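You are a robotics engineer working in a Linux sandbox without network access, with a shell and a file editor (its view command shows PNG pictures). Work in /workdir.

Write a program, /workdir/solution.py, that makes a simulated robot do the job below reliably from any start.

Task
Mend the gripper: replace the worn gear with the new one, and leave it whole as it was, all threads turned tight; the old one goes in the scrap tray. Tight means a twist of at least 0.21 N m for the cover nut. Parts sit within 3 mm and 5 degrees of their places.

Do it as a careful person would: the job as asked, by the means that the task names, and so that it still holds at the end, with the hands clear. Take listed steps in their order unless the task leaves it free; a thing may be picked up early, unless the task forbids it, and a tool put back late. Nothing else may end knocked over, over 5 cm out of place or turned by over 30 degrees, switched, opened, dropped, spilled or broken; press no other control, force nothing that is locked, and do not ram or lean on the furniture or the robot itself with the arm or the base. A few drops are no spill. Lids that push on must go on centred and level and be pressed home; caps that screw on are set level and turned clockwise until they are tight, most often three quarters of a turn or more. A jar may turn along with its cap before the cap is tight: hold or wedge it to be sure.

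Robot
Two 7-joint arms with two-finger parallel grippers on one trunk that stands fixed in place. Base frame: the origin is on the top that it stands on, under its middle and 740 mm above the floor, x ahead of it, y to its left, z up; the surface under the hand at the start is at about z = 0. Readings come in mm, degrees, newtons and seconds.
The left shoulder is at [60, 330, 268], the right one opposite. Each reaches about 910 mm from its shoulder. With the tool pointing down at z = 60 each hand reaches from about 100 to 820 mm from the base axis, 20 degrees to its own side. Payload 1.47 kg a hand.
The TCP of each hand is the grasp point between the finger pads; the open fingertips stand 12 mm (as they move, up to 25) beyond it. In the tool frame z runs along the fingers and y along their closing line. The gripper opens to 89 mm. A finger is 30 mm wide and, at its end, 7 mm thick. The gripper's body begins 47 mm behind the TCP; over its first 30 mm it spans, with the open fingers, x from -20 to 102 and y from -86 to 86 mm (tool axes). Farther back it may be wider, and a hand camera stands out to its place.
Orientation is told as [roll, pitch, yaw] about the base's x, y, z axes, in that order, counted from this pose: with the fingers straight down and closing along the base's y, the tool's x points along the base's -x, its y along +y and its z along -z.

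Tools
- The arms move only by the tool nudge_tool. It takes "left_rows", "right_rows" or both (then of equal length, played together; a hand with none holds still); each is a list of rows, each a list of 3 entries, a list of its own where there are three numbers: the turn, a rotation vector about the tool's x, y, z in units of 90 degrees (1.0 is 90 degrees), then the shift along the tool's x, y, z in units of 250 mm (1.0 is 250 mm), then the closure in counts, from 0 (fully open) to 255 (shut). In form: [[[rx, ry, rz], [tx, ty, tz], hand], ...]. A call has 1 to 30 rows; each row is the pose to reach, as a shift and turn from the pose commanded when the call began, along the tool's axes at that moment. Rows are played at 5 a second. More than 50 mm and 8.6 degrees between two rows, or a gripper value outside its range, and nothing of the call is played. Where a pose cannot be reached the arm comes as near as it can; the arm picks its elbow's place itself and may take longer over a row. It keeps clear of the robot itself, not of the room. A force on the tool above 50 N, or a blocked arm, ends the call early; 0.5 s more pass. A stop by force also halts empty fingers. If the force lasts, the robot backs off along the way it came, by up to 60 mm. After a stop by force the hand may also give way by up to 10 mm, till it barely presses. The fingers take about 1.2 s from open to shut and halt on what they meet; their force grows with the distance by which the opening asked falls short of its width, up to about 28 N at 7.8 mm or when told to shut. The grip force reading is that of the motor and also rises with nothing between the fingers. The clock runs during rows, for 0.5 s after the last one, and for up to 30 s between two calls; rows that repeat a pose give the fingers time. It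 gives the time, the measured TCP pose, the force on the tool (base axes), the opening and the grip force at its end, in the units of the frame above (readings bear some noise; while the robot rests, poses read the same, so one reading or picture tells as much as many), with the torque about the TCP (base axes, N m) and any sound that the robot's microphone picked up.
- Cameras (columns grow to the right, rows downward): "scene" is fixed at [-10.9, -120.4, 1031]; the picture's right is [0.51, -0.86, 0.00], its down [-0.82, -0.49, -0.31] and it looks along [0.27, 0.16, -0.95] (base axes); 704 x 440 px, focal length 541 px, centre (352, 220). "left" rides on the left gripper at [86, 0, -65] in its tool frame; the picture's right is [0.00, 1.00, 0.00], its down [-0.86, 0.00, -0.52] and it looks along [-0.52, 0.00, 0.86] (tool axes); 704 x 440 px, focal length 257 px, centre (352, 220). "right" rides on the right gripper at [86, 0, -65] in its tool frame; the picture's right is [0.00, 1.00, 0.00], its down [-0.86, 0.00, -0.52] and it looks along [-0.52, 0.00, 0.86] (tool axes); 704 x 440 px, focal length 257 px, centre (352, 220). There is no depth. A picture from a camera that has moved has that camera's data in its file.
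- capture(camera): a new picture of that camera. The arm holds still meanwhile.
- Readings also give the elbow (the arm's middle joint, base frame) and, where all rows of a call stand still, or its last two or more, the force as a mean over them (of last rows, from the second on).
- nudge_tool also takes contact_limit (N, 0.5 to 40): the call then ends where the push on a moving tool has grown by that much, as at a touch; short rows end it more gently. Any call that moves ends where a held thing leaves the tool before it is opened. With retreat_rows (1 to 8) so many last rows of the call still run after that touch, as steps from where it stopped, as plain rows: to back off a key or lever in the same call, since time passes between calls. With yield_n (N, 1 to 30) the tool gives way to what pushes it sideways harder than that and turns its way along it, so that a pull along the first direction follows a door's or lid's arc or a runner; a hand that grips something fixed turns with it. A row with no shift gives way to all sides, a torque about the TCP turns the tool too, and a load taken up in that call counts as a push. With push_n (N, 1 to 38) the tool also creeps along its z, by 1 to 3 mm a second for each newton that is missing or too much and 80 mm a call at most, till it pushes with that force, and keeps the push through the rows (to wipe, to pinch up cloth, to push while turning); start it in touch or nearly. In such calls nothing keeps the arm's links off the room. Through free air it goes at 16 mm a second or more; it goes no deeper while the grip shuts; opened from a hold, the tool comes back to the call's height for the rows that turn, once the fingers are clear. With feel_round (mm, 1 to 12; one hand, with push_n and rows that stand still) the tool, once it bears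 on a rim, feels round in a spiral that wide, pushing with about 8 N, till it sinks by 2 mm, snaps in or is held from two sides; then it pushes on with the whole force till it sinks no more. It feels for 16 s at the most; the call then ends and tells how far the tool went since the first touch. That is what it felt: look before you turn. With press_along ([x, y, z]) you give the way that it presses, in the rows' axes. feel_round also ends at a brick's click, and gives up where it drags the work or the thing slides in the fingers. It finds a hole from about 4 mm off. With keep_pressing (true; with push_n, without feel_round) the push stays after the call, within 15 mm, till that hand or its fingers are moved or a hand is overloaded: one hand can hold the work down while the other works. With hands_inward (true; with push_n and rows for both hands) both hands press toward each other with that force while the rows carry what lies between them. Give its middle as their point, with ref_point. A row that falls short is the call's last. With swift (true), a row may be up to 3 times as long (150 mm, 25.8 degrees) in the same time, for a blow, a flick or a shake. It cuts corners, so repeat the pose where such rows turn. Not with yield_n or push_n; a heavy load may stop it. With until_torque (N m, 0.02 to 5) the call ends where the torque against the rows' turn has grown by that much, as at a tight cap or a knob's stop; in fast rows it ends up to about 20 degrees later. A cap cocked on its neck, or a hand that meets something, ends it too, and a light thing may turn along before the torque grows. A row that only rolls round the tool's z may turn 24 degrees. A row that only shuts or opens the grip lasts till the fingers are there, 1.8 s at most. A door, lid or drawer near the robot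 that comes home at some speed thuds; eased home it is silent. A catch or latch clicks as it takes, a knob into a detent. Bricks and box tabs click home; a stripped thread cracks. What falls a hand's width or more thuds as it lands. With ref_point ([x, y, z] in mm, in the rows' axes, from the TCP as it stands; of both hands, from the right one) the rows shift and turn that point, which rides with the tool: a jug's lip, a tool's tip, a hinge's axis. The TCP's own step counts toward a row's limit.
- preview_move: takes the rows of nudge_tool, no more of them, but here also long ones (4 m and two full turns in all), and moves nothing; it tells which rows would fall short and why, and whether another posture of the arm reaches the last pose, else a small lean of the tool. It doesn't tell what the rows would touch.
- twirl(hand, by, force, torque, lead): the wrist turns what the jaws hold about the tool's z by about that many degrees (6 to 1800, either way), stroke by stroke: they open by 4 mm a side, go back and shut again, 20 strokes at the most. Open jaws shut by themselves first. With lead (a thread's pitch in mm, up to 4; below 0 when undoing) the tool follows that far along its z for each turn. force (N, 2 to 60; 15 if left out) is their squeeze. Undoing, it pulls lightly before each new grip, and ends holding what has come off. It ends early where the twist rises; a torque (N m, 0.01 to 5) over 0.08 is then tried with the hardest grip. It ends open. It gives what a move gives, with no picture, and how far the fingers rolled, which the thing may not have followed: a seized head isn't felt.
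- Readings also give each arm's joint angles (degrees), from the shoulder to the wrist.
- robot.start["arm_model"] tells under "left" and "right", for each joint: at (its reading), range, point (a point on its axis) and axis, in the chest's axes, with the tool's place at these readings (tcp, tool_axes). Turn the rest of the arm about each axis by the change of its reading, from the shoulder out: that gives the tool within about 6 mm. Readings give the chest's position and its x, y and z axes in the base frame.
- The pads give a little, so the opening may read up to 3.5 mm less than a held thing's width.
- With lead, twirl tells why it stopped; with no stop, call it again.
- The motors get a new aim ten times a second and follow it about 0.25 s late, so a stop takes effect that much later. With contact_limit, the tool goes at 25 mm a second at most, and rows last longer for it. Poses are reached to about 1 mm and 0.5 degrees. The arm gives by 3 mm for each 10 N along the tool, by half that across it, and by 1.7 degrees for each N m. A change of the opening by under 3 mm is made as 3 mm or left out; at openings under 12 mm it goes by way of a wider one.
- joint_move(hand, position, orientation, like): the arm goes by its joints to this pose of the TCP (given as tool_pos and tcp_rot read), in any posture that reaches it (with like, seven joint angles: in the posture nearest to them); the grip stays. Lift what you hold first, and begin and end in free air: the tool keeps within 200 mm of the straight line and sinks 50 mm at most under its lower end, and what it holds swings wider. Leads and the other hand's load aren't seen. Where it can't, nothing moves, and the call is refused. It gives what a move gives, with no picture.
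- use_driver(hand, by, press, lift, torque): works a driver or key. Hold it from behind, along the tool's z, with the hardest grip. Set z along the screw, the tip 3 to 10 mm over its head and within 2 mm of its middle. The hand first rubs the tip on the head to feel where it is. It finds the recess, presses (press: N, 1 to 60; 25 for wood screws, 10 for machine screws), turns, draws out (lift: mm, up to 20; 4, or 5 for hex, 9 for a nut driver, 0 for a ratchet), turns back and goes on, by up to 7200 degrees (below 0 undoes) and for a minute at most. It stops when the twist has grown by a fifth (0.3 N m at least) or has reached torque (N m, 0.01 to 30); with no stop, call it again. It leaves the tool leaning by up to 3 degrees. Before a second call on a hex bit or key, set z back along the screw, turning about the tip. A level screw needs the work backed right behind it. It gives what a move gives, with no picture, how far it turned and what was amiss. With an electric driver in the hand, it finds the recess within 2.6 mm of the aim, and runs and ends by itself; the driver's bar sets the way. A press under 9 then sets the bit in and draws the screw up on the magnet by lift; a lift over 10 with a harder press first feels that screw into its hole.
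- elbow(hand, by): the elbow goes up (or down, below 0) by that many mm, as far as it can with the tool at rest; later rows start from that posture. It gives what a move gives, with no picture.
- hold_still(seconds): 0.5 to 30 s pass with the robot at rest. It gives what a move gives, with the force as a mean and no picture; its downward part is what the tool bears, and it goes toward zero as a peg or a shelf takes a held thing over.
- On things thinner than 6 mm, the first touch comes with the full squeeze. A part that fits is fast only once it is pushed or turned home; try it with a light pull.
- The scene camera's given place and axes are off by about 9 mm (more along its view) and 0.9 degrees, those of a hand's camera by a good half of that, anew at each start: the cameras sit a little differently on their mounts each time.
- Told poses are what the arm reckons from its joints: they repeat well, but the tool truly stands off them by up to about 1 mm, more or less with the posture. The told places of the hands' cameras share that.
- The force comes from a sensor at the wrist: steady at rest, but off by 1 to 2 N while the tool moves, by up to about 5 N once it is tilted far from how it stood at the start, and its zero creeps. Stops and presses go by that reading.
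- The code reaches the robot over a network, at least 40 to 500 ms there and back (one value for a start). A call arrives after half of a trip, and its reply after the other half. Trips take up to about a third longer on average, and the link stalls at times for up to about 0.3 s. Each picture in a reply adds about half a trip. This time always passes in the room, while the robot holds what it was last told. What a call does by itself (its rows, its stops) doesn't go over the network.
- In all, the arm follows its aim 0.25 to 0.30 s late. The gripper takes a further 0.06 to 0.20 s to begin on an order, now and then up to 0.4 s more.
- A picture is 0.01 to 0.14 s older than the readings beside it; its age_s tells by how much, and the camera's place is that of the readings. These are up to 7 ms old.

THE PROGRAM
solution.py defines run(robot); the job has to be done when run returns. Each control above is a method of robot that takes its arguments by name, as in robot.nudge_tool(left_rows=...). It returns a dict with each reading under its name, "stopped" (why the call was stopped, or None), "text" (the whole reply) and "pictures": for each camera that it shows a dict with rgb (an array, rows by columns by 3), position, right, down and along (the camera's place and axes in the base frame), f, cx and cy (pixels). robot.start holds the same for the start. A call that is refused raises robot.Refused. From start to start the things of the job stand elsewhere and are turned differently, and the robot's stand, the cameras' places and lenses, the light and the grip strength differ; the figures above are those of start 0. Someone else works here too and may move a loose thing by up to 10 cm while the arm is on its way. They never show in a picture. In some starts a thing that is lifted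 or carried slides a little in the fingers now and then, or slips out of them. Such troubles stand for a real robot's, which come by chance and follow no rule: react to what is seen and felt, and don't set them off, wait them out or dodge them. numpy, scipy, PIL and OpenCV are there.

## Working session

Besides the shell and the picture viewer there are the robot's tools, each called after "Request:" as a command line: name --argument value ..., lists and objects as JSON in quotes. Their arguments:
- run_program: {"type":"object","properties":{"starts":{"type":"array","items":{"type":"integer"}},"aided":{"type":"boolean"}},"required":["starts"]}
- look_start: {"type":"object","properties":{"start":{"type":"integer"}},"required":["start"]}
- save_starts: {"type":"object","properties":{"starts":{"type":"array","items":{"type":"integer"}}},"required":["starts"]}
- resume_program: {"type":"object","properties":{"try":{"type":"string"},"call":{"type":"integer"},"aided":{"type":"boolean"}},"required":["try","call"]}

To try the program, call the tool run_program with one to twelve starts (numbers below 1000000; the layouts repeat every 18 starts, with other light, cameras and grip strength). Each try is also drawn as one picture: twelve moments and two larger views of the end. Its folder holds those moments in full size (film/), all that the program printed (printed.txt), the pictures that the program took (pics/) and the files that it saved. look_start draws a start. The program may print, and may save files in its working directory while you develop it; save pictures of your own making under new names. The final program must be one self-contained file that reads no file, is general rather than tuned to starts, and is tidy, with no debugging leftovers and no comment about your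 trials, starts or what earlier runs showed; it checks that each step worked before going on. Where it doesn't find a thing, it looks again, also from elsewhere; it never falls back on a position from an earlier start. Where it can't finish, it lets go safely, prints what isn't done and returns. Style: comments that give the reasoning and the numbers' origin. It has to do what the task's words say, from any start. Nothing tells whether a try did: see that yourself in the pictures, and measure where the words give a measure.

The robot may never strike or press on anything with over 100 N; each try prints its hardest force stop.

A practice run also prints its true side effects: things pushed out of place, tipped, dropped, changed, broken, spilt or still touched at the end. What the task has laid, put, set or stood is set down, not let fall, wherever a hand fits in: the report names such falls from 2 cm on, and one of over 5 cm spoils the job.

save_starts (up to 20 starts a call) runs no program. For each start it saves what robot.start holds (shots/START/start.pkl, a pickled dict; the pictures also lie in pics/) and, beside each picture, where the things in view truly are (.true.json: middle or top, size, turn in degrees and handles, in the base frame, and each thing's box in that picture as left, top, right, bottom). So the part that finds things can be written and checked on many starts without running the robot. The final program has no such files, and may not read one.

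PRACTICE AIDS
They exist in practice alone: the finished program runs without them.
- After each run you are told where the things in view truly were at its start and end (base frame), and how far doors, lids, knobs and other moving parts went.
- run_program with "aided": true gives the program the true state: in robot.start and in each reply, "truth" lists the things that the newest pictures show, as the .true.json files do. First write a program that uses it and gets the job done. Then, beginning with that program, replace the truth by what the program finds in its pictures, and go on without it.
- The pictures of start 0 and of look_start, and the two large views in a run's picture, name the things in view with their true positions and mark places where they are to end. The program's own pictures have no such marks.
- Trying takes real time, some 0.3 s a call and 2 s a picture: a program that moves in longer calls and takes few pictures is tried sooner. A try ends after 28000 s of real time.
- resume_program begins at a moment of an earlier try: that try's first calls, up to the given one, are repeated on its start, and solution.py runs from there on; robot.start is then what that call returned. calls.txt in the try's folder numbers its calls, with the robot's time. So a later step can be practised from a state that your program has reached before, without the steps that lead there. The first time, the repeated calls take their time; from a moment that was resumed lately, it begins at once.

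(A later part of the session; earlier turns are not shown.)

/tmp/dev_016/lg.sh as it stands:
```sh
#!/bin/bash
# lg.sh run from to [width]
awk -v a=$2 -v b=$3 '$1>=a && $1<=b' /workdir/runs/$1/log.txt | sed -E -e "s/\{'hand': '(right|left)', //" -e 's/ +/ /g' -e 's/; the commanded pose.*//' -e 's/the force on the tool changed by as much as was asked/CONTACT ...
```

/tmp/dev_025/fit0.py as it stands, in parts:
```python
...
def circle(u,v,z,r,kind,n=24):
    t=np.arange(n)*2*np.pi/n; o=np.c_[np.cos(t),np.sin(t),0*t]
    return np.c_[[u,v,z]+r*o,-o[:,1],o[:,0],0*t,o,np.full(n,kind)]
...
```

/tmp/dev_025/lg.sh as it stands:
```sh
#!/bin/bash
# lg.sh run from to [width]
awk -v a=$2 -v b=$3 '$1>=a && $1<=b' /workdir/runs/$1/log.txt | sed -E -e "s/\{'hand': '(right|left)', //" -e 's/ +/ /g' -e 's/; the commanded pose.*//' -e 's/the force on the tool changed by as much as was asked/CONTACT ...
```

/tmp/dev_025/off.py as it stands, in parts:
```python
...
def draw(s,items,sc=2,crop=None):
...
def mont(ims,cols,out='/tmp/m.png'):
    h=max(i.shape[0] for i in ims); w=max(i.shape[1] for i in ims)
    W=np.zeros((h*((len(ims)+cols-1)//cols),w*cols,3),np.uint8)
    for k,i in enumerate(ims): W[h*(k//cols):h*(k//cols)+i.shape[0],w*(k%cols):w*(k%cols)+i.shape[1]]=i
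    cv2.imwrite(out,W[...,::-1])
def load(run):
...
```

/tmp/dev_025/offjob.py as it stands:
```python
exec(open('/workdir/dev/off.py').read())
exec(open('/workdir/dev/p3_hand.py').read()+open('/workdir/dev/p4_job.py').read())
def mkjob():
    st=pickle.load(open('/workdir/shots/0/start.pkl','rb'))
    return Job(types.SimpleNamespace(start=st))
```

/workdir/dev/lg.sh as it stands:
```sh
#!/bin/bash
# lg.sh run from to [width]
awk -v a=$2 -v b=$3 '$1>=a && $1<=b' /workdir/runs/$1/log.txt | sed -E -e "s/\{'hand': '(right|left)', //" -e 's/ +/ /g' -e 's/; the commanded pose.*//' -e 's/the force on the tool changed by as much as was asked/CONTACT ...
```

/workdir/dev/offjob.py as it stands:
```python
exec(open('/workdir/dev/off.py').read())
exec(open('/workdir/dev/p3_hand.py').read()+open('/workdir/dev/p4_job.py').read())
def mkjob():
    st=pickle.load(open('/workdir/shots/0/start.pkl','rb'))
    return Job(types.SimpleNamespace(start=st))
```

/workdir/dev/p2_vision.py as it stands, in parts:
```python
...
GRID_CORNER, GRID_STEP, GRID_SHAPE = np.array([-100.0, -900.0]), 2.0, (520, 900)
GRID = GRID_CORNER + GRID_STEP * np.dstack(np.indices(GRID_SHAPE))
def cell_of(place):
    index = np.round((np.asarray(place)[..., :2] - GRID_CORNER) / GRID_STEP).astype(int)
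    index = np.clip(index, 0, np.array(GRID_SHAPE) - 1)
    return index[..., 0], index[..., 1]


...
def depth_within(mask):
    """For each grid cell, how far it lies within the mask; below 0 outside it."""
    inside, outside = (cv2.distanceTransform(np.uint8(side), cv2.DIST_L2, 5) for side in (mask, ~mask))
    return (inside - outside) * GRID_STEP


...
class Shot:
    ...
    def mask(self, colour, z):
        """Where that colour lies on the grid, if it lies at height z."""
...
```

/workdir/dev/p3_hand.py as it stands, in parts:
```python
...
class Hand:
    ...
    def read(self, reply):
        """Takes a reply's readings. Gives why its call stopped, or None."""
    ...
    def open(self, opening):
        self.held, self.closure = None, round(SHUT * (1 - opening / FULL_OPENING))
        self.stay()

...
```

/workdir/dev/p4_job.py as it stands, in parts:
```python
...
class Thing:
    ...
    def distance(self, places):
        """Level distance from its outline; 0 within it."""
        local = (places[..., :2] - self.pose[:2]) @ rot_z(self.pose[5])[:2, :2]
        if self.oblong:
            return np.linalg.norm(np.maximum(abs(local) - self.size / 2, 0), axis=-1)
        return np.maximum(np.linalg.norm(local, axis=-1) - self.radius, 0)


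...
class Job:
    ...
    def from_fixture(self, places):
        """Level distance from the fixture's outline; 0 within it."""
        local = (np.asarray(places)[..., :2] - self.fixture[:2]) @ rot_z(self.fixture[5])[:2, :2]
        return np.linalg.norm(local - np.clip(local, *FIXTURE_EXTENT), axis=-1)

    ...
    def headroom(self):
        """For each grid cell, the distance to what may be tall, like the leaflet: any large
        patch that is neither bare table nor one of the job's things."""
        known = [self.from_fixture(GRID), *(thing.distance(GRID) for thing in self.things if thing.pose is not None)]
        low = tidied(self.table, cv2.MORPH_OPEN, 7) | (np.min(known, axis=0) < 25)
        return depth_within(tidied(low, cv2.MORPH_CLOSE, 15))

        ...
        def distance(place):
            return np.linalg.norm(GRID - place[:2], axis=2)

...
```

```bash
cd /workdir; dev/lg.sh 059_start49 166 196 300 | grep -vE " fit |free_spot \(|lower|> hunt|reach_for \(|> spot|lay_down|let_go" | sed -E 's/TRUE.*(new gear \[[^;]*).*/TRUE \1/' | tail -70
```

```text
 166 819.9 . nudge r 2r p [227.7, 40.0, 36.6] [0.1, 0.0, -114.5] w 17.9 g 28.2 F [0.2, 0.1, -0.6] Tz 0.0 e 540 q [-59, -16, 127, 141, 26, 31, -18] 
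 166 819.9 < grip True
 166 819.9 > insert (39.00,-0.09) {'wary': True}
 166 819.9 > carry (right,[225.7 170.2 39.03 0. 0. -0.13],256.34) 
 167 822.1 . nudge r 6r p [227.8, 40.2, 74.2] [-0.1, 0.0, -114.5] w 32.0 g 0.1 F [0.4, 0.1, -1.0] Tz -0.02 e 555 q [-50, -8, 117, 141, 13, 36, -9] 
 167 822.1 INJECT new gear carry 3 4
 167 822.1 ! carry Dropped('the new gear is lost')
 167 822.1 ! insert Dropped('the new gear is lost')
 167 822.1 > retrieve (right) 
 168 824.4 . nudge r 4r p [227.5, 39.8, 115.4] [-0.1, 0.0, -114.6] w 32.0 g 0.0 F [0.6, 0.2, -0.8] Tz 0.0 e 562 q [-46, 6, 112, 140, -8, 43, 6] 
 168 824.4 > salvage (right,new gear) 
 169 826.3 . nudge r 2r p [227.2, 40.6, 115.7] [-0.1, 0.0, -114.6] w 88.9 g 0.1 F [0.5, 0.1, -1.0] Tz -0.01 e 562 q [-46, 5, 112, 140, -7, 43, 6] 
 169 826.3 > approach (right,[228. 40. 170.],175.56) 
 170 827.9 . nudge r 3r p [227.4, 40.4, 170.5] [-0.1, 0.0, -114.6] w 88.9 g 0.1 F [0.3, 0.1, -1.1] Tz -0.01 e 557 q [-52, 16, 120, 135, -17, 54, 13] 
 171 830.9 . nudge r 11r p [227.6, 39.9, 170.4] [0.1, 0.2, 175.7] w 88.9 g 0.1 F [0.3, 0.2, -1.1] Tz -0.01 e 561 q [-62, 12, 130, 135, -12, 53, 80] 
 172 830.9 TRUE new gear [177, 43, 11] z0 y113 t180
 172 830.9 > approach (right,[228. 40. 170.],245.56) 
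 173 834.5 . nudge r 12r p [227.8, 39.7, 169.6] [0.0, 0.0, -114.5] w 88.9 g 0.0 F [0.3, 0.1, -1.0] Tz -0.01 e 557 q [-52, 16, 120, 135, -17, 54, 13] 
 174 834.5 TRUE new gear [177, 43, 11] z0 y113 t180
 174 834.5 > approach (right,[228. 40. 170.],315.56) 
 175 838.1 . nudge r 12r p [227.8, 39.9, 169.4] [0.2, 0.0, -44.6] w 88.9 g 0.0 F [0.3, 0.2, -0.8] Tz -0.01 e 543 q [-40, 24, 110, 134, -27, 57, -48] 
 176 838.1 TRUE new gear [177, 43, 11] z0 y113 t180
 176 838.1 fit_top None
 176 838.1 fit_body [180.73 47.25 19.49 93.46 -78.42 0. ]
 176 838.1 < hunt [180.73 47.25 19.49 93.46 -78.42 0. ]
 176 838.1 > tip_up (right,new gear) 
 176 838.1 > grip (right,new gear,50.00,20.00) 
 177 845.6 . nudge r 2r p [227.7, 39.9, 169.4] [0.2, 0.0, -44.7] w 53.6 g 0.0 F [0.2, 0.3, -0.9] Tz -0.01 e 543 q [-40, 24, 110, 134, -27, 57, -48] 
 178 850.7 . nudge r 18r p [169.6, 33.9, 115.3] [0.1, -19.8, 49.8] w 53.6 g 0.0 F [0.3, 0.3, -1.0] Tz 0.0 e 513 q [-38, 37, 111, 154, -71, 44, -102] 
 179 855.0 . nudge r 18r {'contact_limit': 8} p [170.2, 33.8, 33.9] [0.0, -19.8, 50.2] w 53.6 g 0.0 F [0.4, 0.2, -1.1] Tz 0.0 e 526 q [-13, 27, 80, 152, -90, 30, -86] 
 179 855.0 < reach_for True
 180 856.8 . nudge r 2r p [170.0, 33.8, 33.9] [0.0, -19.8, 50.3] w 34.8 g 26.5 F [0.3, 0.3, -0.7] Tz 0.0 e 526 q [-13, 27, 80, 152, -90, 30, -86] 
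 180 856.8 < grip True
 180 856.8 < free_spot [532. -58. 0. 0. 0. 0.]
 180 856.8 > carry (right,[532. -58. 0. 0. 0. 0.],299.94) 
 181 859.5 . nudge r 7r p [170.3, 33.7, 118.2] [0.0, -19.8, 50.2] w 34.8 g 26.2 F [0.2, 0.3, -1.2] Tz -0.01 e 516 q [-40, 36, 113, 154, -70, 44, -104] 
 182 865.2 . nudge r 25r p [460.0, -124.6, 74.3] [0.1, -3.6, -41.2] w 34.8 g 27.1 F [0.5, 0.1, -1.1] Tz -0.02 e 492 q [-45, 38, 77, 130, -53, 53, -73] 
 183 867.2 . nudge r 6r p [531.3, -57.8, 74.0] [-0.1, 0.0, -59.8] w 34.8 g 26.4 F [0.4, 0.2, -1.3] Tz 0.0 e 453 q [-23, 46, 63, 107, -49, 59, -59] 
 184 868.5 . nudge r 10r {'contact_limit': 10} p [531.8, -60.1, 71.1] [-0.1, 10.5, -59.9] w 34.8 g 27.3 F [0.5, 0.2, -1.2] Tz 0.03 e 435 q [-29, 51, 66, 107, -44, 56, -66] the right wrist leant on something, up to 24 N | stops so far: 1 | stop@3: the arm was blocked
 185 873.2 . nudge r 24r {'contact_limit': 4} p [530.9, -56.6, 39.5] [0.2, 10.2, -59.4] w 34.8 g 26.5 F [0.8, 0.1, -0.3] Tz 0.02 e 423 q [-27, 53, 62, 108, -46, 53, -65] the right wrist leant on something, up to 39 N | hardest press of base, trunk or arm so far: 35 N | stops so far: 1 | stop@20: CON
 186 874.7 . nudge r 2r p [530.9, -56.6, 39.5] [0.2, 10.2, -59.4] w 53.6 g 0.0 F [0.5, 0.2, -1.1] Tz 0.01 e 423 q [-27, 53, 62, 108, -46, 53, -65] the right wrist leant on something, up to 4 N | hardest press of base, trunk or arm so far: 35 N | stops so far: 1
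 187 876.5 . nudge r 5r p [530.8, -57.1, 114.7] [0.2, 10.2, -59.4] w 53.6 g 0.1 F [0.4, 0.2, -1.2] Tz 0.01 e 455 q [-31, 47, 70, 106, -39, 60, -68] hardest press of base, trunk or arm so far: 35 N | stops so far: 1
 188 877.8 . nudge r 3r p [528.9, -52.8, 115.1] [0.3, -0.1, -59.6] w 53.6 g 0.0 F [0.4, 0.1, -1.1] Tz -0.02 e 471 q [-24, 42, 66, 106, -44, 62, -61] hardest press of base, trunk or arm so far: 35 N | stops so far: 1
 189 879.6 . nudge r 2r p [528.9, -52.9, 115.1] [0.3, 0.0, -59.6] w 88.9 g 0.0 F [0.5, 0.2, -1.0] Tz -0.02 e 471 q [-24, 42, 66, 106, -44, 62, -61] hardest press of base, trunk or arm so far: 35 N | stops so far: 1
 189 879.6 > approach (right,[528. -52. 170.],140.70) 
 190 881.2 . nudge r 3r p [528.9, -52.2, 169.8] [0.4, -0.1, -59.6] w 88.9 g 0.0 F [0.3, 0.2, -1.0] Tz 0.0 e 486 q [-27, 39, 72, 103, -40, 68, -64] hardest press of base, trunk or arm so far: 35 N | stops so far: 1
 191 886.7 . nudge r 24r p [522.5, -48.6, 162.3] [1.1, -0.8, 141.2] w 88.9 g 0.0 F [-3.2, 6.4, -11.8] Tz 0.24 e 522 q [-5, 23, 42, 104, -17, 61, 82] hardest press of base, trunk or arm so far: 35 N | stops so far: 1
 192 888.2 . nudge r 4r {'contact_limit': 15} p [522.3, -48.3, 162.8] [0.7, -1.1, 141.5] w 88.9 g 0.0 F [-8.6, 12.2, -21.3] Tz 0.39 e 522 q [-7, 24, 44, 104, -18, 60, 82] hardest press of base, trunk or arm so far: 35 N | stops so far: 1
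 192 888.2 ! approach GiveUp("the right arm's way is not free (the arm fell short)")
 192 888.2 ! hunt GiveUp("the right arm's way is not free (the arm fell short)")
 192 888.2 ! salvage GiveUp("the right arm's way is not free (the arm fell short)")
 192 888.2 ! retrieve GiveUp("the right arm's way is not free (the arm fell short)")
 192 888.2 ! set_in GiveUp("the right arm's way is not free (the arm fell short)")
 192 888.2 ! install GiveUp("the right arm's way is not free (the arm fell short)")
 192 888.2 > stand_down () 
 193 889.4 . nudge r 2r p [522.3, -48.4, 162.7] [0.7, -1.0, 141.5] w 88.9 g 0.0 F [-8.7, 12.1, -21.3] Tz 0.37 e 522 q [-7, 24, 44, 104, -18, 60, 82] hardest press of base, trunk or arm so far: 35 N | stops so far: 1
 194 890.9 . nudge r 6r p [503.6, -52.9, 175.4] [5.7, -8.9, 144.2] w 88.9 g 0.1 F [0.7, 0.9, -1.0] Tz 0.01 e 516 q [-8, 26, 44, 99, -12, 71, 75] hardest press of base, trunk or arm so far: 35 N | stops so far: 2, the hardest at 51 N | stop@4: the force on the tool passed its limit at 51 N (the readi
 195 892.4 . nudge r 20r {'contact_limit': 15} p [501.3, -54.6, 178.3] [6.3, -10.2, 144.2] w 88.9 g 0.0 F [0.3, 0.0, -1.4] Tz 0.0 e 515 q [-8, 26, 44, 98, -11, 73, 74] hardest press of base, trunk or arm so far: 35 N | stops so far: 2, the hardest at 51 N | stop@4: CONTACT
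```

```bash
cd /workdir; dev/lg.sh 059_start58 275 325 220 | grep -vE " fit |> approach|free_spot \(|lower|> hunt|reach_for \(|> spot|lay_down|let_go" | sed -E 's/TRUE.*(cover nut \[[^;]*; cover nut[^;]*).*/TRUE \1/' | grep -vE "nudge r 1[0-9]r p .* w 88" | head -80
```

```text
 275 1128.6 . nudge r 2r p [266.8, 248.8, 27.7] [0.2, 0.0, 129.9] w 27.2 g 27.9 F [0.2, -0.4, -0.4] Tz -0.01 e 448 q [59, 43, 14, 90, -12, 48, 128] 
 275 1128.6 < grip True
 275 1128.6 > put_aside (right) 
 275 1128.6 < free_spot [274. 260. 0. 0. 0. -0.]
 275 1128.6 > carry (right,[274. 260. 0. 0. 0. -0.],130.05,0.00) 
 276 1131.6 . nudge r 8r p [266.4, 248.7, 112.6] [0.1, -0.1, 129.9] w 41.2 g 0.1 F [0.3, -0.1, -0.4] Tz -0.02 e 478 q [59, 35, 15, 88, -10, 58, 126] 
 276 1131.6 INJECT second nut carry 5 7
 276 1131.6 ! carry Dropped('the second nut is lost')
 276 1131.6 > retrieve (right) 
 277 1132.6 . nudge r 2r p [266.3, 248.5, 114.4] [0.1, -0.1, 129.9] w 41.6 g 0.1 F [0.2, -0.1, -0.4] Tz -0.01 e 479 q [59, 35, 15, 88, -10, 58, 126] 
 277 1132.6 > salvage (right,second nut) 
 278 1134.5 . nudge r 2r p [266.3, 248.5, 114.2] [0.1, -0.1, 129.9] w 88.8 g 0.0 F [0.3, -0.1, -0.4] Tz -0.01 e 478 q [59, 35, 15, 88, -10, 58, 126] 
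 279 1136.1 . nudge r 3r p [265.5, 248.2, 169.9] [0.1, -0.1, 129.9] w 88.8 g 0.1 F [0.4, -0.2, -0.1] Tz -0.01 e 491 q [59, 32, 15, 84, -9, 65, 126] 
 280 1138.5 . nudge r 9r p [270.1, 247.1, 169.9] [0.0, 0.1, 179.8] w 88.8 g 0.1 F [0.6, 0.1, -0.2] Tz -0.01 e 487 q [51, 33, 25, 84, -15, 66, 79] 
 281 1138.5 TRUE cover nut [265, 231, 8] z0 y38 t180; cover nut [275, 58, 62] z54 y-49 t0
 283 1142.0 TRUE cover nut [265, 231, 8] z0 y38 t180; cover nut [275, 58, 62] z54 y-49 t0
 285 1145.4 TRUE cover nut [265, 231, 8] z0 y38 t180; cover nut [275, 58, 62] z54 y-49 t0
 285 1145.4 fit_top [ 264.94 230.74 16.65 -126.73 126.52 0. ]
 285 1145.4 < hunt [ 264.94 230.74 16.65 -126.73 126.52 0. ]
 285 1145.4 > call_in (left) 
 285 1145.4 > rest (right) 
 286 1149.8 . nudge r 8r p [261.3, 221.9, 379.7] [0.2, -0.2, -40.0] w 88.8 g 0.0 F [0.2, -0.2, -0.4] Tz -0.01 e 490 q [43, 35, 50, 54, -27, 102, -58] 
 287 1153.9 > salvage (left,second nut) 
 288 1155.8 . nudge l 2r p [280.5, 515.8, 379.9] [-0.1, -0.2, 90.2] w 88.8 g 0.0 F [0.5, 0.4, 0.3] Tz 0.01 e 416 q [51, -68, -38, 119, -40, 117, -76] 
 289 1160.0 . nudge l 16r p [269.8, 225.5, 169.4] [0.0, 0.0, 83.7] w 88.8 g 0.1 F [0.4, 0.4, 0.2] Tz 0.02 e 480 q [56, -53, -28, 164, -24, 68, -48] 
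 290 1160.0 TRUE cover nut [265, 231, 8] z0 y38 t180; cover nut [275, 58, 62] z54 y-49 t0
 291 1163.2 . nudge l 11r p [270.2, 225.9, 170.1] [-0.1, 0.0, 153.4] w 88.8 g 0.0 F [0.6, 0.0, 0.6] Tz 0.01 e 500 q [40, -49, -13, 165, -11, 64, 10] 
 292 1163.2 TRUE cover nut [265, 231, 8] z0 y38 t180; cover nut [275, 58, 62] z54 y-49 t0
 293 1166.6 . nudge l 12r p [270.5, 225.9, 170.8] [0.0, 0.1, -136.3] w 88.8 g 0.1 F [0.6, 0.5, 0.3] Tz 0.01 e 503 q [24, -48, 3, 165, 2, 63, 68] 
 294 1166.6 TRUE cover nut [265, 231, 8] z0 y38 t180; cover nut [275, 58, 62] z54 y-49 t0
 294 1166.6 fit_top [265.07 231.74 16.34 92.85 151.62 0. ]
 294 1166.6 < hunt [265.07 231.74 16.34 92.85 151.62 0. ]
 294 1166.6 > tip_up (left,second nut) 
 294 1166.6 > grip (left,second nut,154.34,0) 
 295 1170.8 . nudge l 2r p [270.4, 225.9, 170.7] [0.0, 0.0, -136.3] w 47.6 g 0.3 F [0.5, 0.3, 0.4] Tz 0.01 e 503 q [24, -48, 3, 165, 2, 63, 68] 
 296 1173.7 . nudge l 11r p [265.3, 231.6, 115.1] [0.2, 0.0, 154.4] w 47.6 g 0.0 F [0.4, 0.3, 0.6] Tz 0.01 e 513 q [37, -44, -14, 172, -13, 52, 9] 
 297 1177.9 . nudge l 19r {'contact_limit': 8} p [265.7, 231.0, 37.5] [0.3, 0.1, 154.4] w 47.6 g 0.0 F [0.7, 0.4, 0.6] Tz 0.02 e 556 q [37, -24, -17, 177, -14, 27, 9] stop@18: CONTACT
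 297 1177.9 < reach_for False
 298 1178.9 . nudge l 2r p [265.5, 231.3, 37.4] [0.3, 0.0, 154.5] w 48.0 g 0.5 F [0.8, 0.6, 1.2] Tz 0.01 e 556 q [37, -24, -17, 177, -14, 27, 9] 
 299 1180.6 . nudge l 5r p [264.5, 231.5, 114.3] [0.2, 0.0, 154.5] w 47.6 g 0.0 F [0.5, 0.5, 0.4] Tz 0.01 e 513 q [37, -44, -13, 172, -12, 52, 9] 
 299 1180.6 < grip False
 300 1182.5 . nudge l 2r p [265.1, 231.4, 115.1] [0.2, 0.0, 154.5] w 88.4 g 0.2 F [0.2, 0.1, 0.6] Tz 0.02 e 513 q [37, -44, -13, 172, -12, 52, 9] 
 301 1184.0 . nudge l 3r p [264.7, 231.0, 170.0] [0.2, 0.1, 154.5] w 88.4 g 0.0 F [0.0, 0.5, 0.7] Tz 0.01 e 493 q [37, -51, -11, 166, -9, 65, 8] 
 302 1187.1 . nudge l 12r p [272.0, 229.7, 169.7] [0.1, 0.0, 84.6] w 88.4 g 0.0 F [0.1, 0.7, 0.1] Tz 0.01 e 482 q [54, -53, -27, 164, -23, 68, -50] 
 303 1187.1 TRUE cover nut [265, 231, 8] z0 y38 t180; cover nut [275, 58, 62] z54 y-49 t0
 304 1190.5 . nudge l 12r p [272.0, 229.8, 169.3] [-0.2, -0.2, 154.5] w 88.4 g 0.2 F [0.7, 0.2, 0.5] Tz 0.02 e 501 q [38, -48, -12, 165, -10, 64, 9] 
 305 1190.5 TRUE cover nut [265, 231, 8] z0 y38 t180; cover nut [275, 58, 62] z54 y-49 t0
 306 1193.9 . nudge l 12r p [272.0, 230.1, 170.5] [-0.1, 0.3, -135.4] w 88.4 g 0.0 F [0.5, 0.6, 0.5] Tz 0.02 e 503 q [22, -48, 4, 165, 3, 63, 68] 
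 307 1193.9 TRUE cover nut [265, 231, 8] z0 y38 t180; cover nut [275, 58, 62] z54 y-49 t0
 307 1193.9 fit_top [264.94 231.6 16.35 119.02 132.02 0. ]
 307 1193.9 < hunt [264.94 231.6 16.35 119.02 132.02 0. ]
 307 1193.9 > tip_up (left,second nut) 
 307 1193.9 > grip (left,second nut,154.30,0) 
 308 1198.1 . nudge l 2r p [272.0, 230.1, 170.5] [-0.1, 0.3, -135.4] w 48.4 g 0.1 F [0.2, 0.5, 0.3] Tz 0.01 e 503 q [22, -48, 4, 165, 3, 63, 68] 
 309 1201.2 . nudge l 12r p [265.7, 230.9, 115.2] [0.0, 0.0, 154.5] w 48.4 g 0.1 F [0.5, 0.0, 0.5] Tz 0.01 e 514 q [36, -44, -13, 172, -11, 52, 9] 
 310 1205.4 . nudge l 19r {'contact_limit': 8} p [265.4, 231.4, 37.7] [0.1, 0.0, 154.5] w 48.4 g 0.0 F [0.5, 0.2, 0.2] Tz 0.02 e 557 q [36, -24, -15, 177, -13, 27, 8] stop@18: CONTACT
 310 1205.4 < reach_for False
 311 1206.4 . nudge l 2r p [265.6, 231.3, 37.6] [0.0, 0.0, 154.5] w 48.4 g 0.1 F [0.1, 0.3, 0.1] Tz 0.01 e 557 q [36, -24, -14, 177, -13, 27, 8] 
 312 1208.1 . nudge l 5r p [264.5, 231.9, 114.4] [-0.1, 0.0, 154.1] w 48.4 g 0.0 F [-0.1, 0.0, -0.1] Tz 0.02 e 514 q [35, -44, -12, 172, -11, 52, 8] 
 312 1208.1 < grip False
 313 1210.0 . nudge l 2r p [264.6, 231.8, 114.4] [-0.1, 0.1, 154.1] w 88.4 g 0.0 F [0.2, -0.3, 0.5] Tz 0.01 e 514 q [35, -44, -12, 172, -11, 52, 8] 
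 314 1211.5 . nudge l 3r p [264.5, 231.6, 169.6] [0.0, 0.1, 154.1] w 88.4 g 0.1 F [0.2, 0.0, 0.4] Tz 0.01 e 493 q [36, -51, -10, 166, -9, 65, 7] 
 315 1214.3 . nudge l 11r p [272.2, 229.9, 170.1] [0.1, 0.2, 84.8] w 88.4 g 0.0 F [0.1, 0.5, 0.6] Tz 0.01 e 484 q [53, -52, -26, 164, -22, 67, -50] 
 316 1214.3 TRUE cover nut [265, 231, 8] z0 y38 t180; cover nut [275, 58, 62] z54 y-49 t0
 317 1217.8 . nudge l 12r p [272.2, 229.8, 169.5] [-0.1, -0.1, 154.6] w 88.4 g 0.0 F [0.3, 0.1, 0.2] Tz 0.02 e 502 q [36, -48, -11, 165, -9, 64, 8] 
 318 1217.8 TRUE cover nut [265, 231, 8] z0 y38 t180; cover nut [275, 58, 62] z54 y-49 t0
 319 1221.2 . nudge l 12r p [272.0, 229.9, 170.0] [-0.2, -0.1, -135.3] w 88.4 g 0.1 F [0.5, 0.5, 0.3] Tz 0.01 e 504 q [20, -48, 5, 165, 4, 63, 66] 
 320 1221.2 TRUE cover nut [265, 231, 8] z0 y38 t180; cover nut [275, 58, 62] z54 y-49 t0
 320 1221.2 fit_top [265.01 231.66 16.65 125.47 125.59 0. ]
 320 1221.2 < hunt [265.01 231.66 16.65 125.47 125.59 0. ]
 320 1221.2 > tip_up (left,second nut) 
 320 1221.2 > grip (left,second nut,154.32,0) 
 321 1225.1 . nudge l 2r p [272.0, 229.9, 170.1] [-0.2, -0.1, -135.3] w 48.4 g 0.2 F [0.5, 0.6, 0.3] Tz 0.01 e 504 q [20, -48, 5, 165, 4, 63, 66] 
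 322 1228.1 . nudge l 12r p [265.6, 231.5, 114.9] [0.2, 0.0, 154.4] w 48.4 g 0.0 F [0.4, 0.3, 0.4] Tz 0.02 e 515 q [35, -44, -12, 172, -10, 52, 8] 
 323 1232.4 . nudge l 19r {'contact_limit': 8} p [266.2, 231.1, 37.6] [0.4, 0.1, 154.4] w 48.4 g 0.1 F [0.5, -0.2, 1.1] Tz 0.01 e 557 q [35, -24, -14, 177, -12, 26, 7] stop@18: CONTACT
 323 1232.4 < reach_for False
 324 1233.4 . nudge l 2r p [266.1, 231.1, 37.6] [0.2, 0.0, 154.4] w 48.4 g 0.1 F [0.6, 0.7, 0.4] Tz 0.01 e 557 q [35, -24, -14, 177, -12, 26, 7] 
 325 1235.1 . nudge l 5r p [264.8, 230.9, 114.4] [0.2, 0.0, 154.5] w 48.4 g 0.1 F [0.2, 0.4, 1.0] Tz 0.01 e 515 q [35, -44, -11, 172, -9, 51, 7] 
 325 1235.1 < grip False
```

View /workdir/runs/059_start49/film.png

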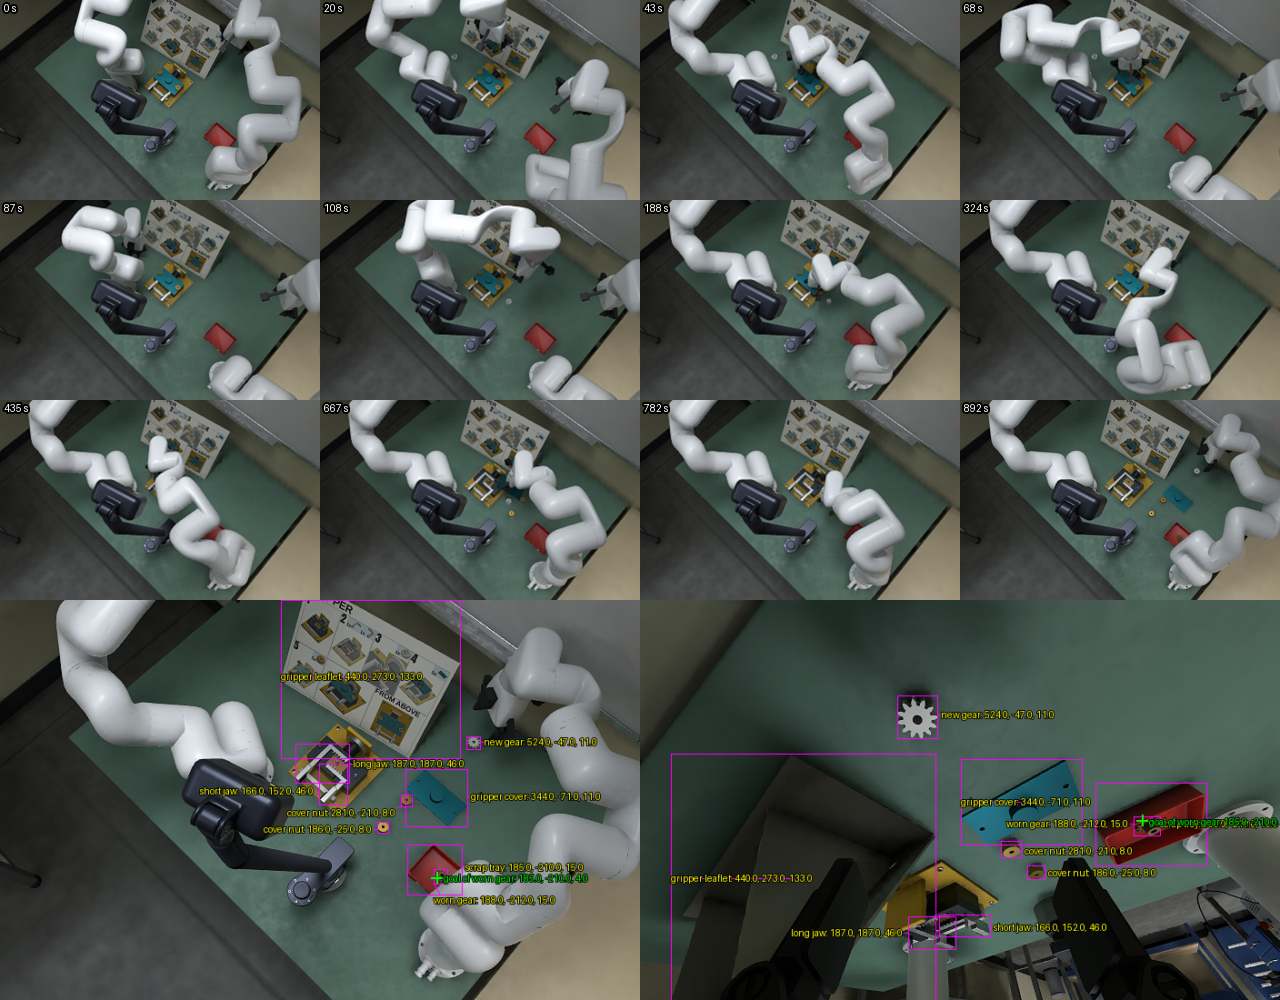

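```bash
cd /workdir; cat > /tmp/v.py <<'E'
exec(open('/workdir/dev/offjob.py').read())
ims=[]
for run in ('059_start49','059_start55','059_start52','059_start51','059_start56','059_start47'):
    S=load(run); job=mkjob(); job.helper,job.main=job.hands
    for s in S:
        if not {'hunt','mesh_phase','sits_home','sits_in_hand','lies_in_tray'}&set(s.r['ctx']): job.table|=s.mask('table',0)
    r=[s.r for s in S if 'scrap_worn_gear' in s.r['ctx']][0]; job.fixture=r['fixture']
    for t in job.things: t.pose=r['poses'][t.name]
    h=job.headroom()
    contours = cv2.findContours(np.uint8(job.table), cv2.RETR_EXTERNAL, cv2.CHAIN_APPROX_SIMPLE)[0]
    hull=cv2.fillConvexPoly(np.zeros(GRID_SHAPE,np.uint8),cv2.convexHull(max(contours,key=cv2.contourArea)),1)>0
    ins=depth_within(hull)
    print(run,'headroom',h[cell_of(np.array([531,-57.]))],'inside',ins[cell_of(np.array([531,-57.]))])
    im=np.zeros((*GRID_SHAPE,3),np.uint8); im[hull]=(60,60,60); im[job.table]=(60,120,60); im[h>95]=(90,200,90); im[(h>95)&(ins>170)]=(200,230,90); im[(h>95)&(ins>260)]=(250,150,90)
    im[job.from_fixture(GRID)==0]=(255,255,255)
    for t in job.things:
        if t.pose is not None: im[t.distance(GRID)==0]=(255,0,0)
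    c=cell_of(np.array([531,-57.])); cv2.circle(im,(int(c[1]),int(c[0])),4,(0,0,255),-1)
    ims.append(np.ascontiguousarray(im[::-1,::-1]))
mont(ims,2)
E
python3 /tmp/v.py
```

```text
059_start49 headroom 131.54419 inside 168.0
059_start55 headroom -25.199997 inside 241.18776
059_start52 headroom -34.0 inside 302.0
059_start51 headroom 118.3938 inside 190.0
059_start56 headroom -64.0 inside 172.0
059_start47 headroom -14.0 inside 272.0
```

View /tmp/m.png

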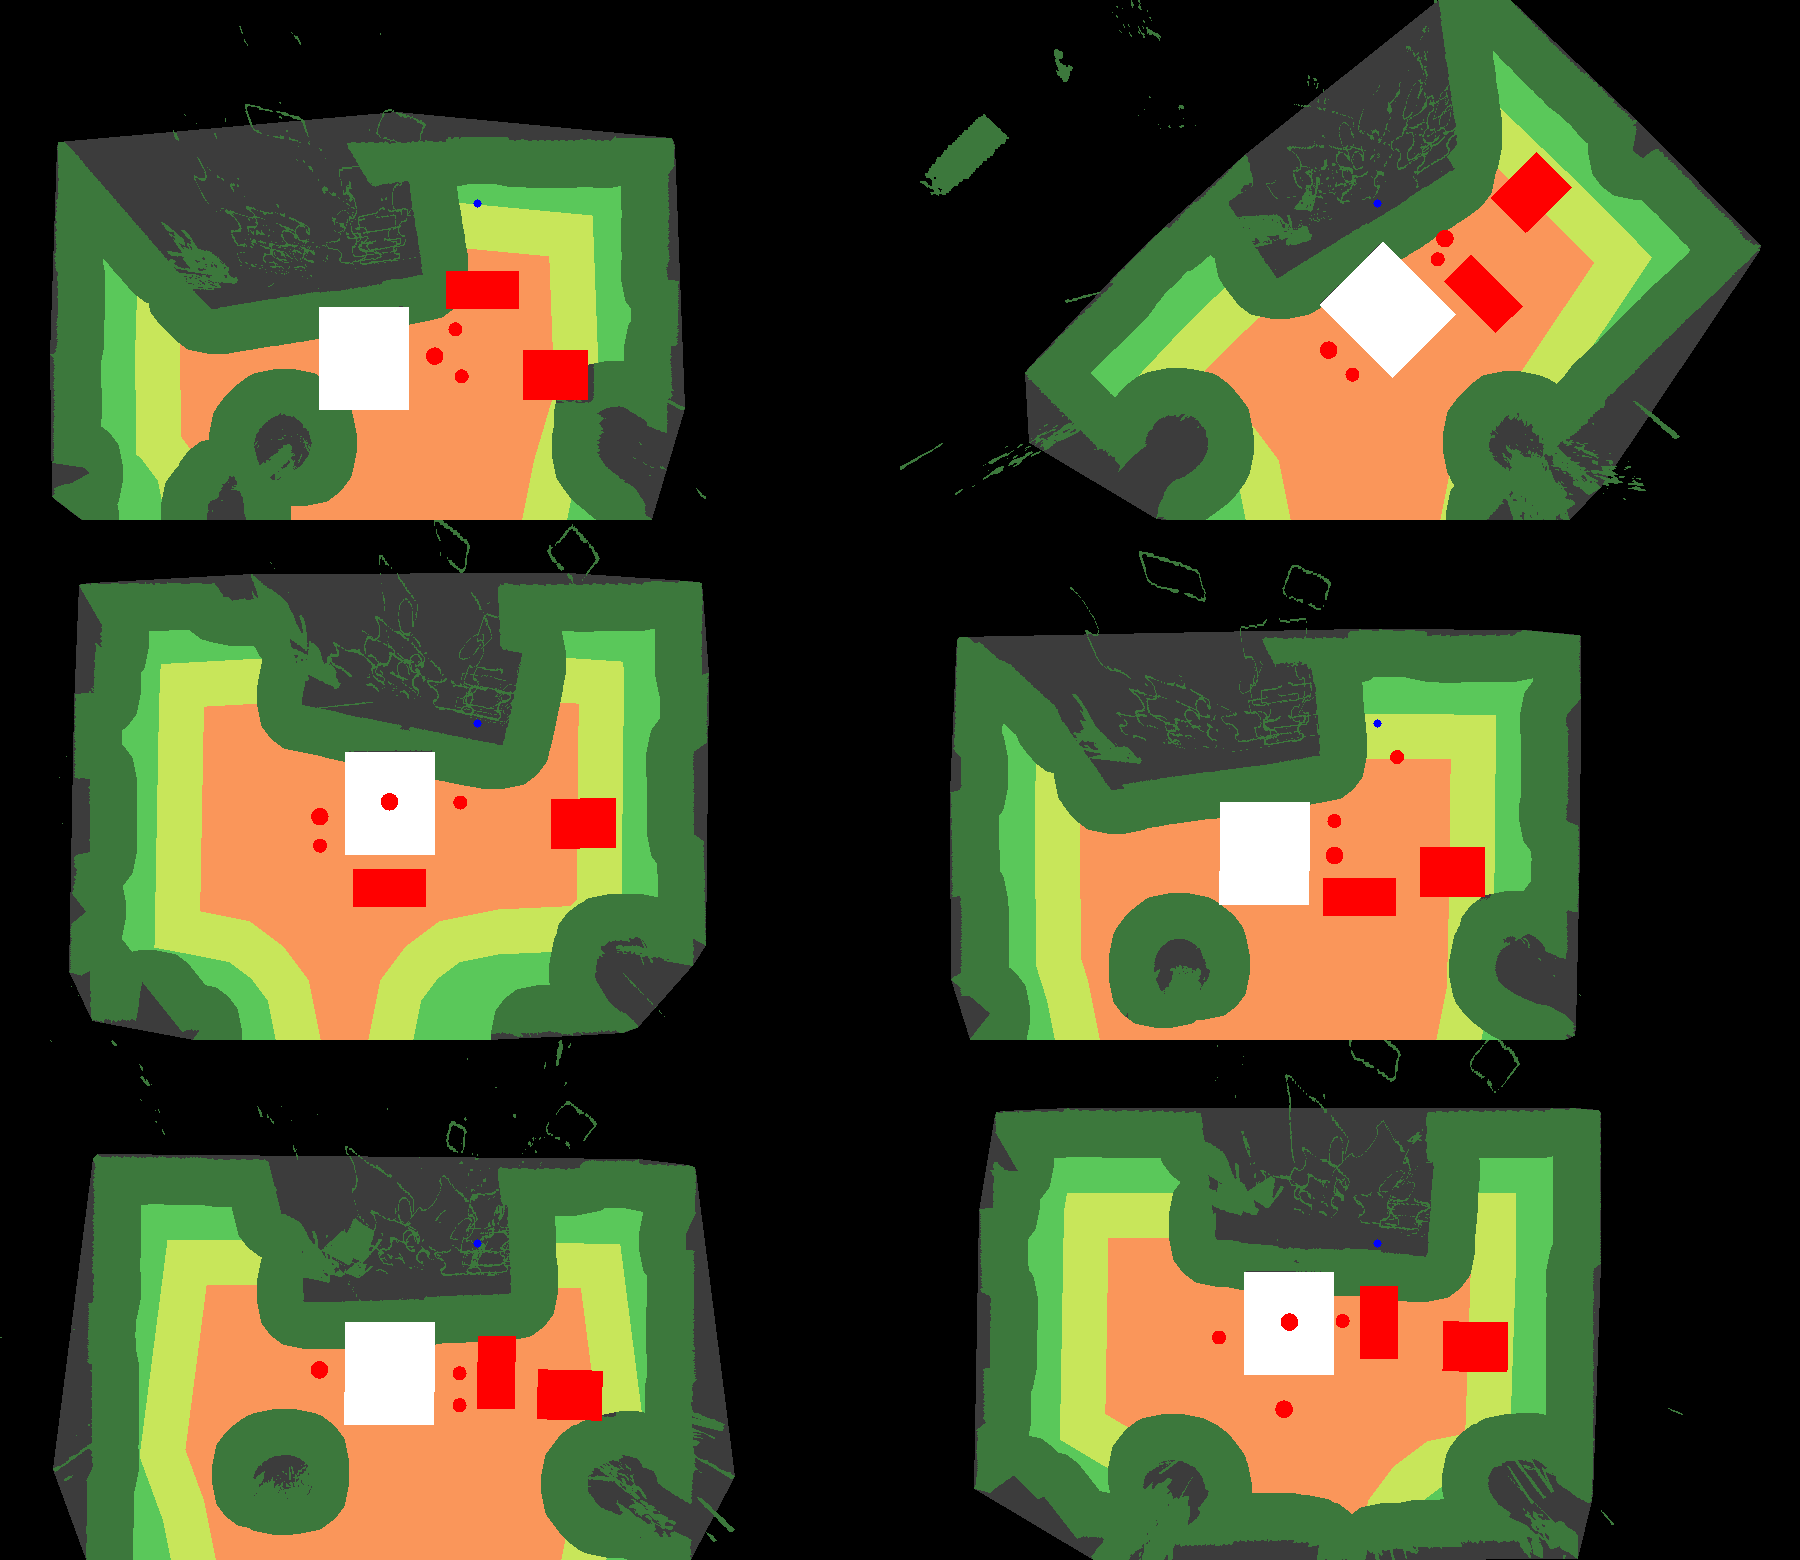

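```bash
cd /workdir; dev/lg.sh 059_start54 121 148 220 | grep -vE " fit |> approach|free_spot \(|lower|> hunt|reach_for \(|> spot|lay_down|let_go" | sed -E 's/TRUE.*(new gear \[[^;]*).*/TRUE \1/' | grep -vE "nudge r 1[0-9]r p .* w 88" | head -50; cat > /tmp/v.py <<'E'
exec(open('/workdir/dev/off.py').read())
ims=[]
for run,name,k in (('059_start54','new gear',0),('059_start47','cover nut',1)):
    S=[s for s in load(run) if 'hunt' in s.r['ctx']]
    S=S[:3] if k==0 else [s for s in S if s.r['n']>368][:3]
    for s in S:
        c=[355,150,49] if k==0 else [322,63,16]
        im=draw(s,[],4,(c,280))
        ims.append(np.uint8(np.clip(255*(im/255.)**0.7,0,255)))
mont(ims,3)
E
python3 /tmp/v.py
```

```text
 121 614.4 . nudge r 4r p [273.9, 259.8, 74.8] [0.1, 0.0, -155.2] w 17.7 g 27.8 F [0.2, 0.3, 0.4] Tz 0.01 e 424 q [36, 51, 48, 84, -40, 63, 67] 
 122 616.4 . nudge r 7r p [274.4, 259.5, 74.3] [-0.3, 0.2, -119.4] w 17.7 g 27.6 F [0.2, 0.4, 0.3] Tz 0.02 e 417 q [34, 54, 52, 84, -44, 64, 33] 
 123 620.0 . nudge r 15r p [375.3, 120.2, 121.0] [-0.1, 0.1, -119.4] w 31.6 g 0.1 F [0.1, 0.2, 0.4] Tz 0.01 e 481 q [4, 39, 62, 105, -39, 61, 20] 
 123 620.0 INJECT new gear carry 12 13
 123 620.0 ! carry Dropped('the new gear is lost')
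 123 620.0 ! insert Dropped('the new gear is lost')
 123 620.0 > retrieve (right) 
 124 621.0 . nudge r 2r p [375.3, 120.1, 120.9] [-0.1, 0.1, -119.4] w 31.6 g 0.1 F [0.0, 0.4, 0.3] Tz 0.01 e 481 q [4, 39, 62, 105, -39, 61, 20] 
 124 621.0 > salvage (right,new gear) 
 125 622.8 . nudge r 2r p [375.3, 120.1, 120.9] [-0.1, 0.1, -119.5] w 88.7 g 0.1 F [0.0, 0.4, 0.4] Tz 0.01 e 481 q [4, 39, 62, 105, -39, 61, 20] 
 126 624.3 . nudge r 3r p [375.0, 119.7, 170.1] [-0.1, 0.2, -119.4] w 88.7 g 0.1 F [0.1, 0.0, 0.4] Tz 0.01 e 494 q [1, 36, 66, 102, -35, 66, 18] 
 128 627.3 TRUE new gear [355, 150, 49] z34 y-135 t171
 130 630.4 TRUE new gear [355, 150, 49] z34 y-135 t171
 132 633.6 TRUE new gear [355, 150, 49] z34 y-135 t171
 132 633.6 fit_top None
 132 633.6 fit_body [ 71.21 276.17 16.74 -68.94 -57.85 0. ]
 132 633.6 < hunt [ 71.21 276.17 16.74 -68.94 -57.85 0. ]
 133 640.0 . nudge r 2r p [376.0, 120.3, 169.8] [0.1, 0.0, -55.1] w 88.7 g 0.1 F [-0.1, 0.2, 0.4] Tz 0.01 e 467 q [-3, 45, 76, 100, -46, 73, -41] 
 135 644.5 TRUE new gear [355, 150, 49] z34 y-135 t171
 137 647.7 TRUE new gear [355, 150, 49] z34 y-135 t171
 139 651.0 TRUE new gear [355, 150, 49] z34 y-135 t171
 139 651.0 fit_top None
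 139 651.0 fit_body [ 55.67 -278.5 16.8 -45. 77.94 0. ]
 139 651.0 < hunt [ 55.67 -278.5 16.8 -45. 77.94 0. ]
 140 657.5 . nudge r 2r p [162.2, 146.1, 170.0] [0.0, 0.2, -32.2] w 88.7 g 0.1 F [0.2, 0.2, 0.4] Tz 0.01 e 481 q [4, 43, 88, 116, -46, 70, -37] 
 141 663.2 . nudge r 24r p [164.4, -119.9, 170.1] [0.2, 0.2, 173.9] w 88.7 g 0.1 F [0.1, 0.2, 0.6] Tz 0.01 e 466 q [-79, 56, 146, 163, -30, 71, 97] 
 142 663.2 TRUE new gear [355, 150, 49] z34 y-135 t171
 144 666.4 TRUE new gear [355, 150, 49] z34 y-135 t171
 146 671.2 . elbow r 0r 'by': 200} p [164.4, -120.3, 170.4] [-0.1, -0.1, -46.5] w 88.7 g 0.1 F [0.2, 0.2, 0.9] Tz 0.01 e 497 q [-100, 49, 164, 164, -14, 65, -58] right hand out of reach, approached as far as the arm can:
 147 671.2 TRUE new gear [355, 150, 49] z34 y-135 t171
 147 671.2 fit_top None
 147 671.2 fit_body [ 50.87 -273.08 16.74 88.63 -15.63 0. ]
 147 671.2 < hunt [ 50.87 -273.08 16.74 88.63 -15.63 0. ]
 147 671.2 ! salvage GiveUp('the fallen new gear cannot be set upright')
 147 671.2 ! retrieve GiveUp('the fallen new gear cannot be set upright')
 147 671.2 ! set_in GiveUp('the fallen new gear cannot be set upright')
 147 671.2 ! install GiveUp('the fallen new gear cannot be set upright')
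 147 671.2 > stand_down () 
```

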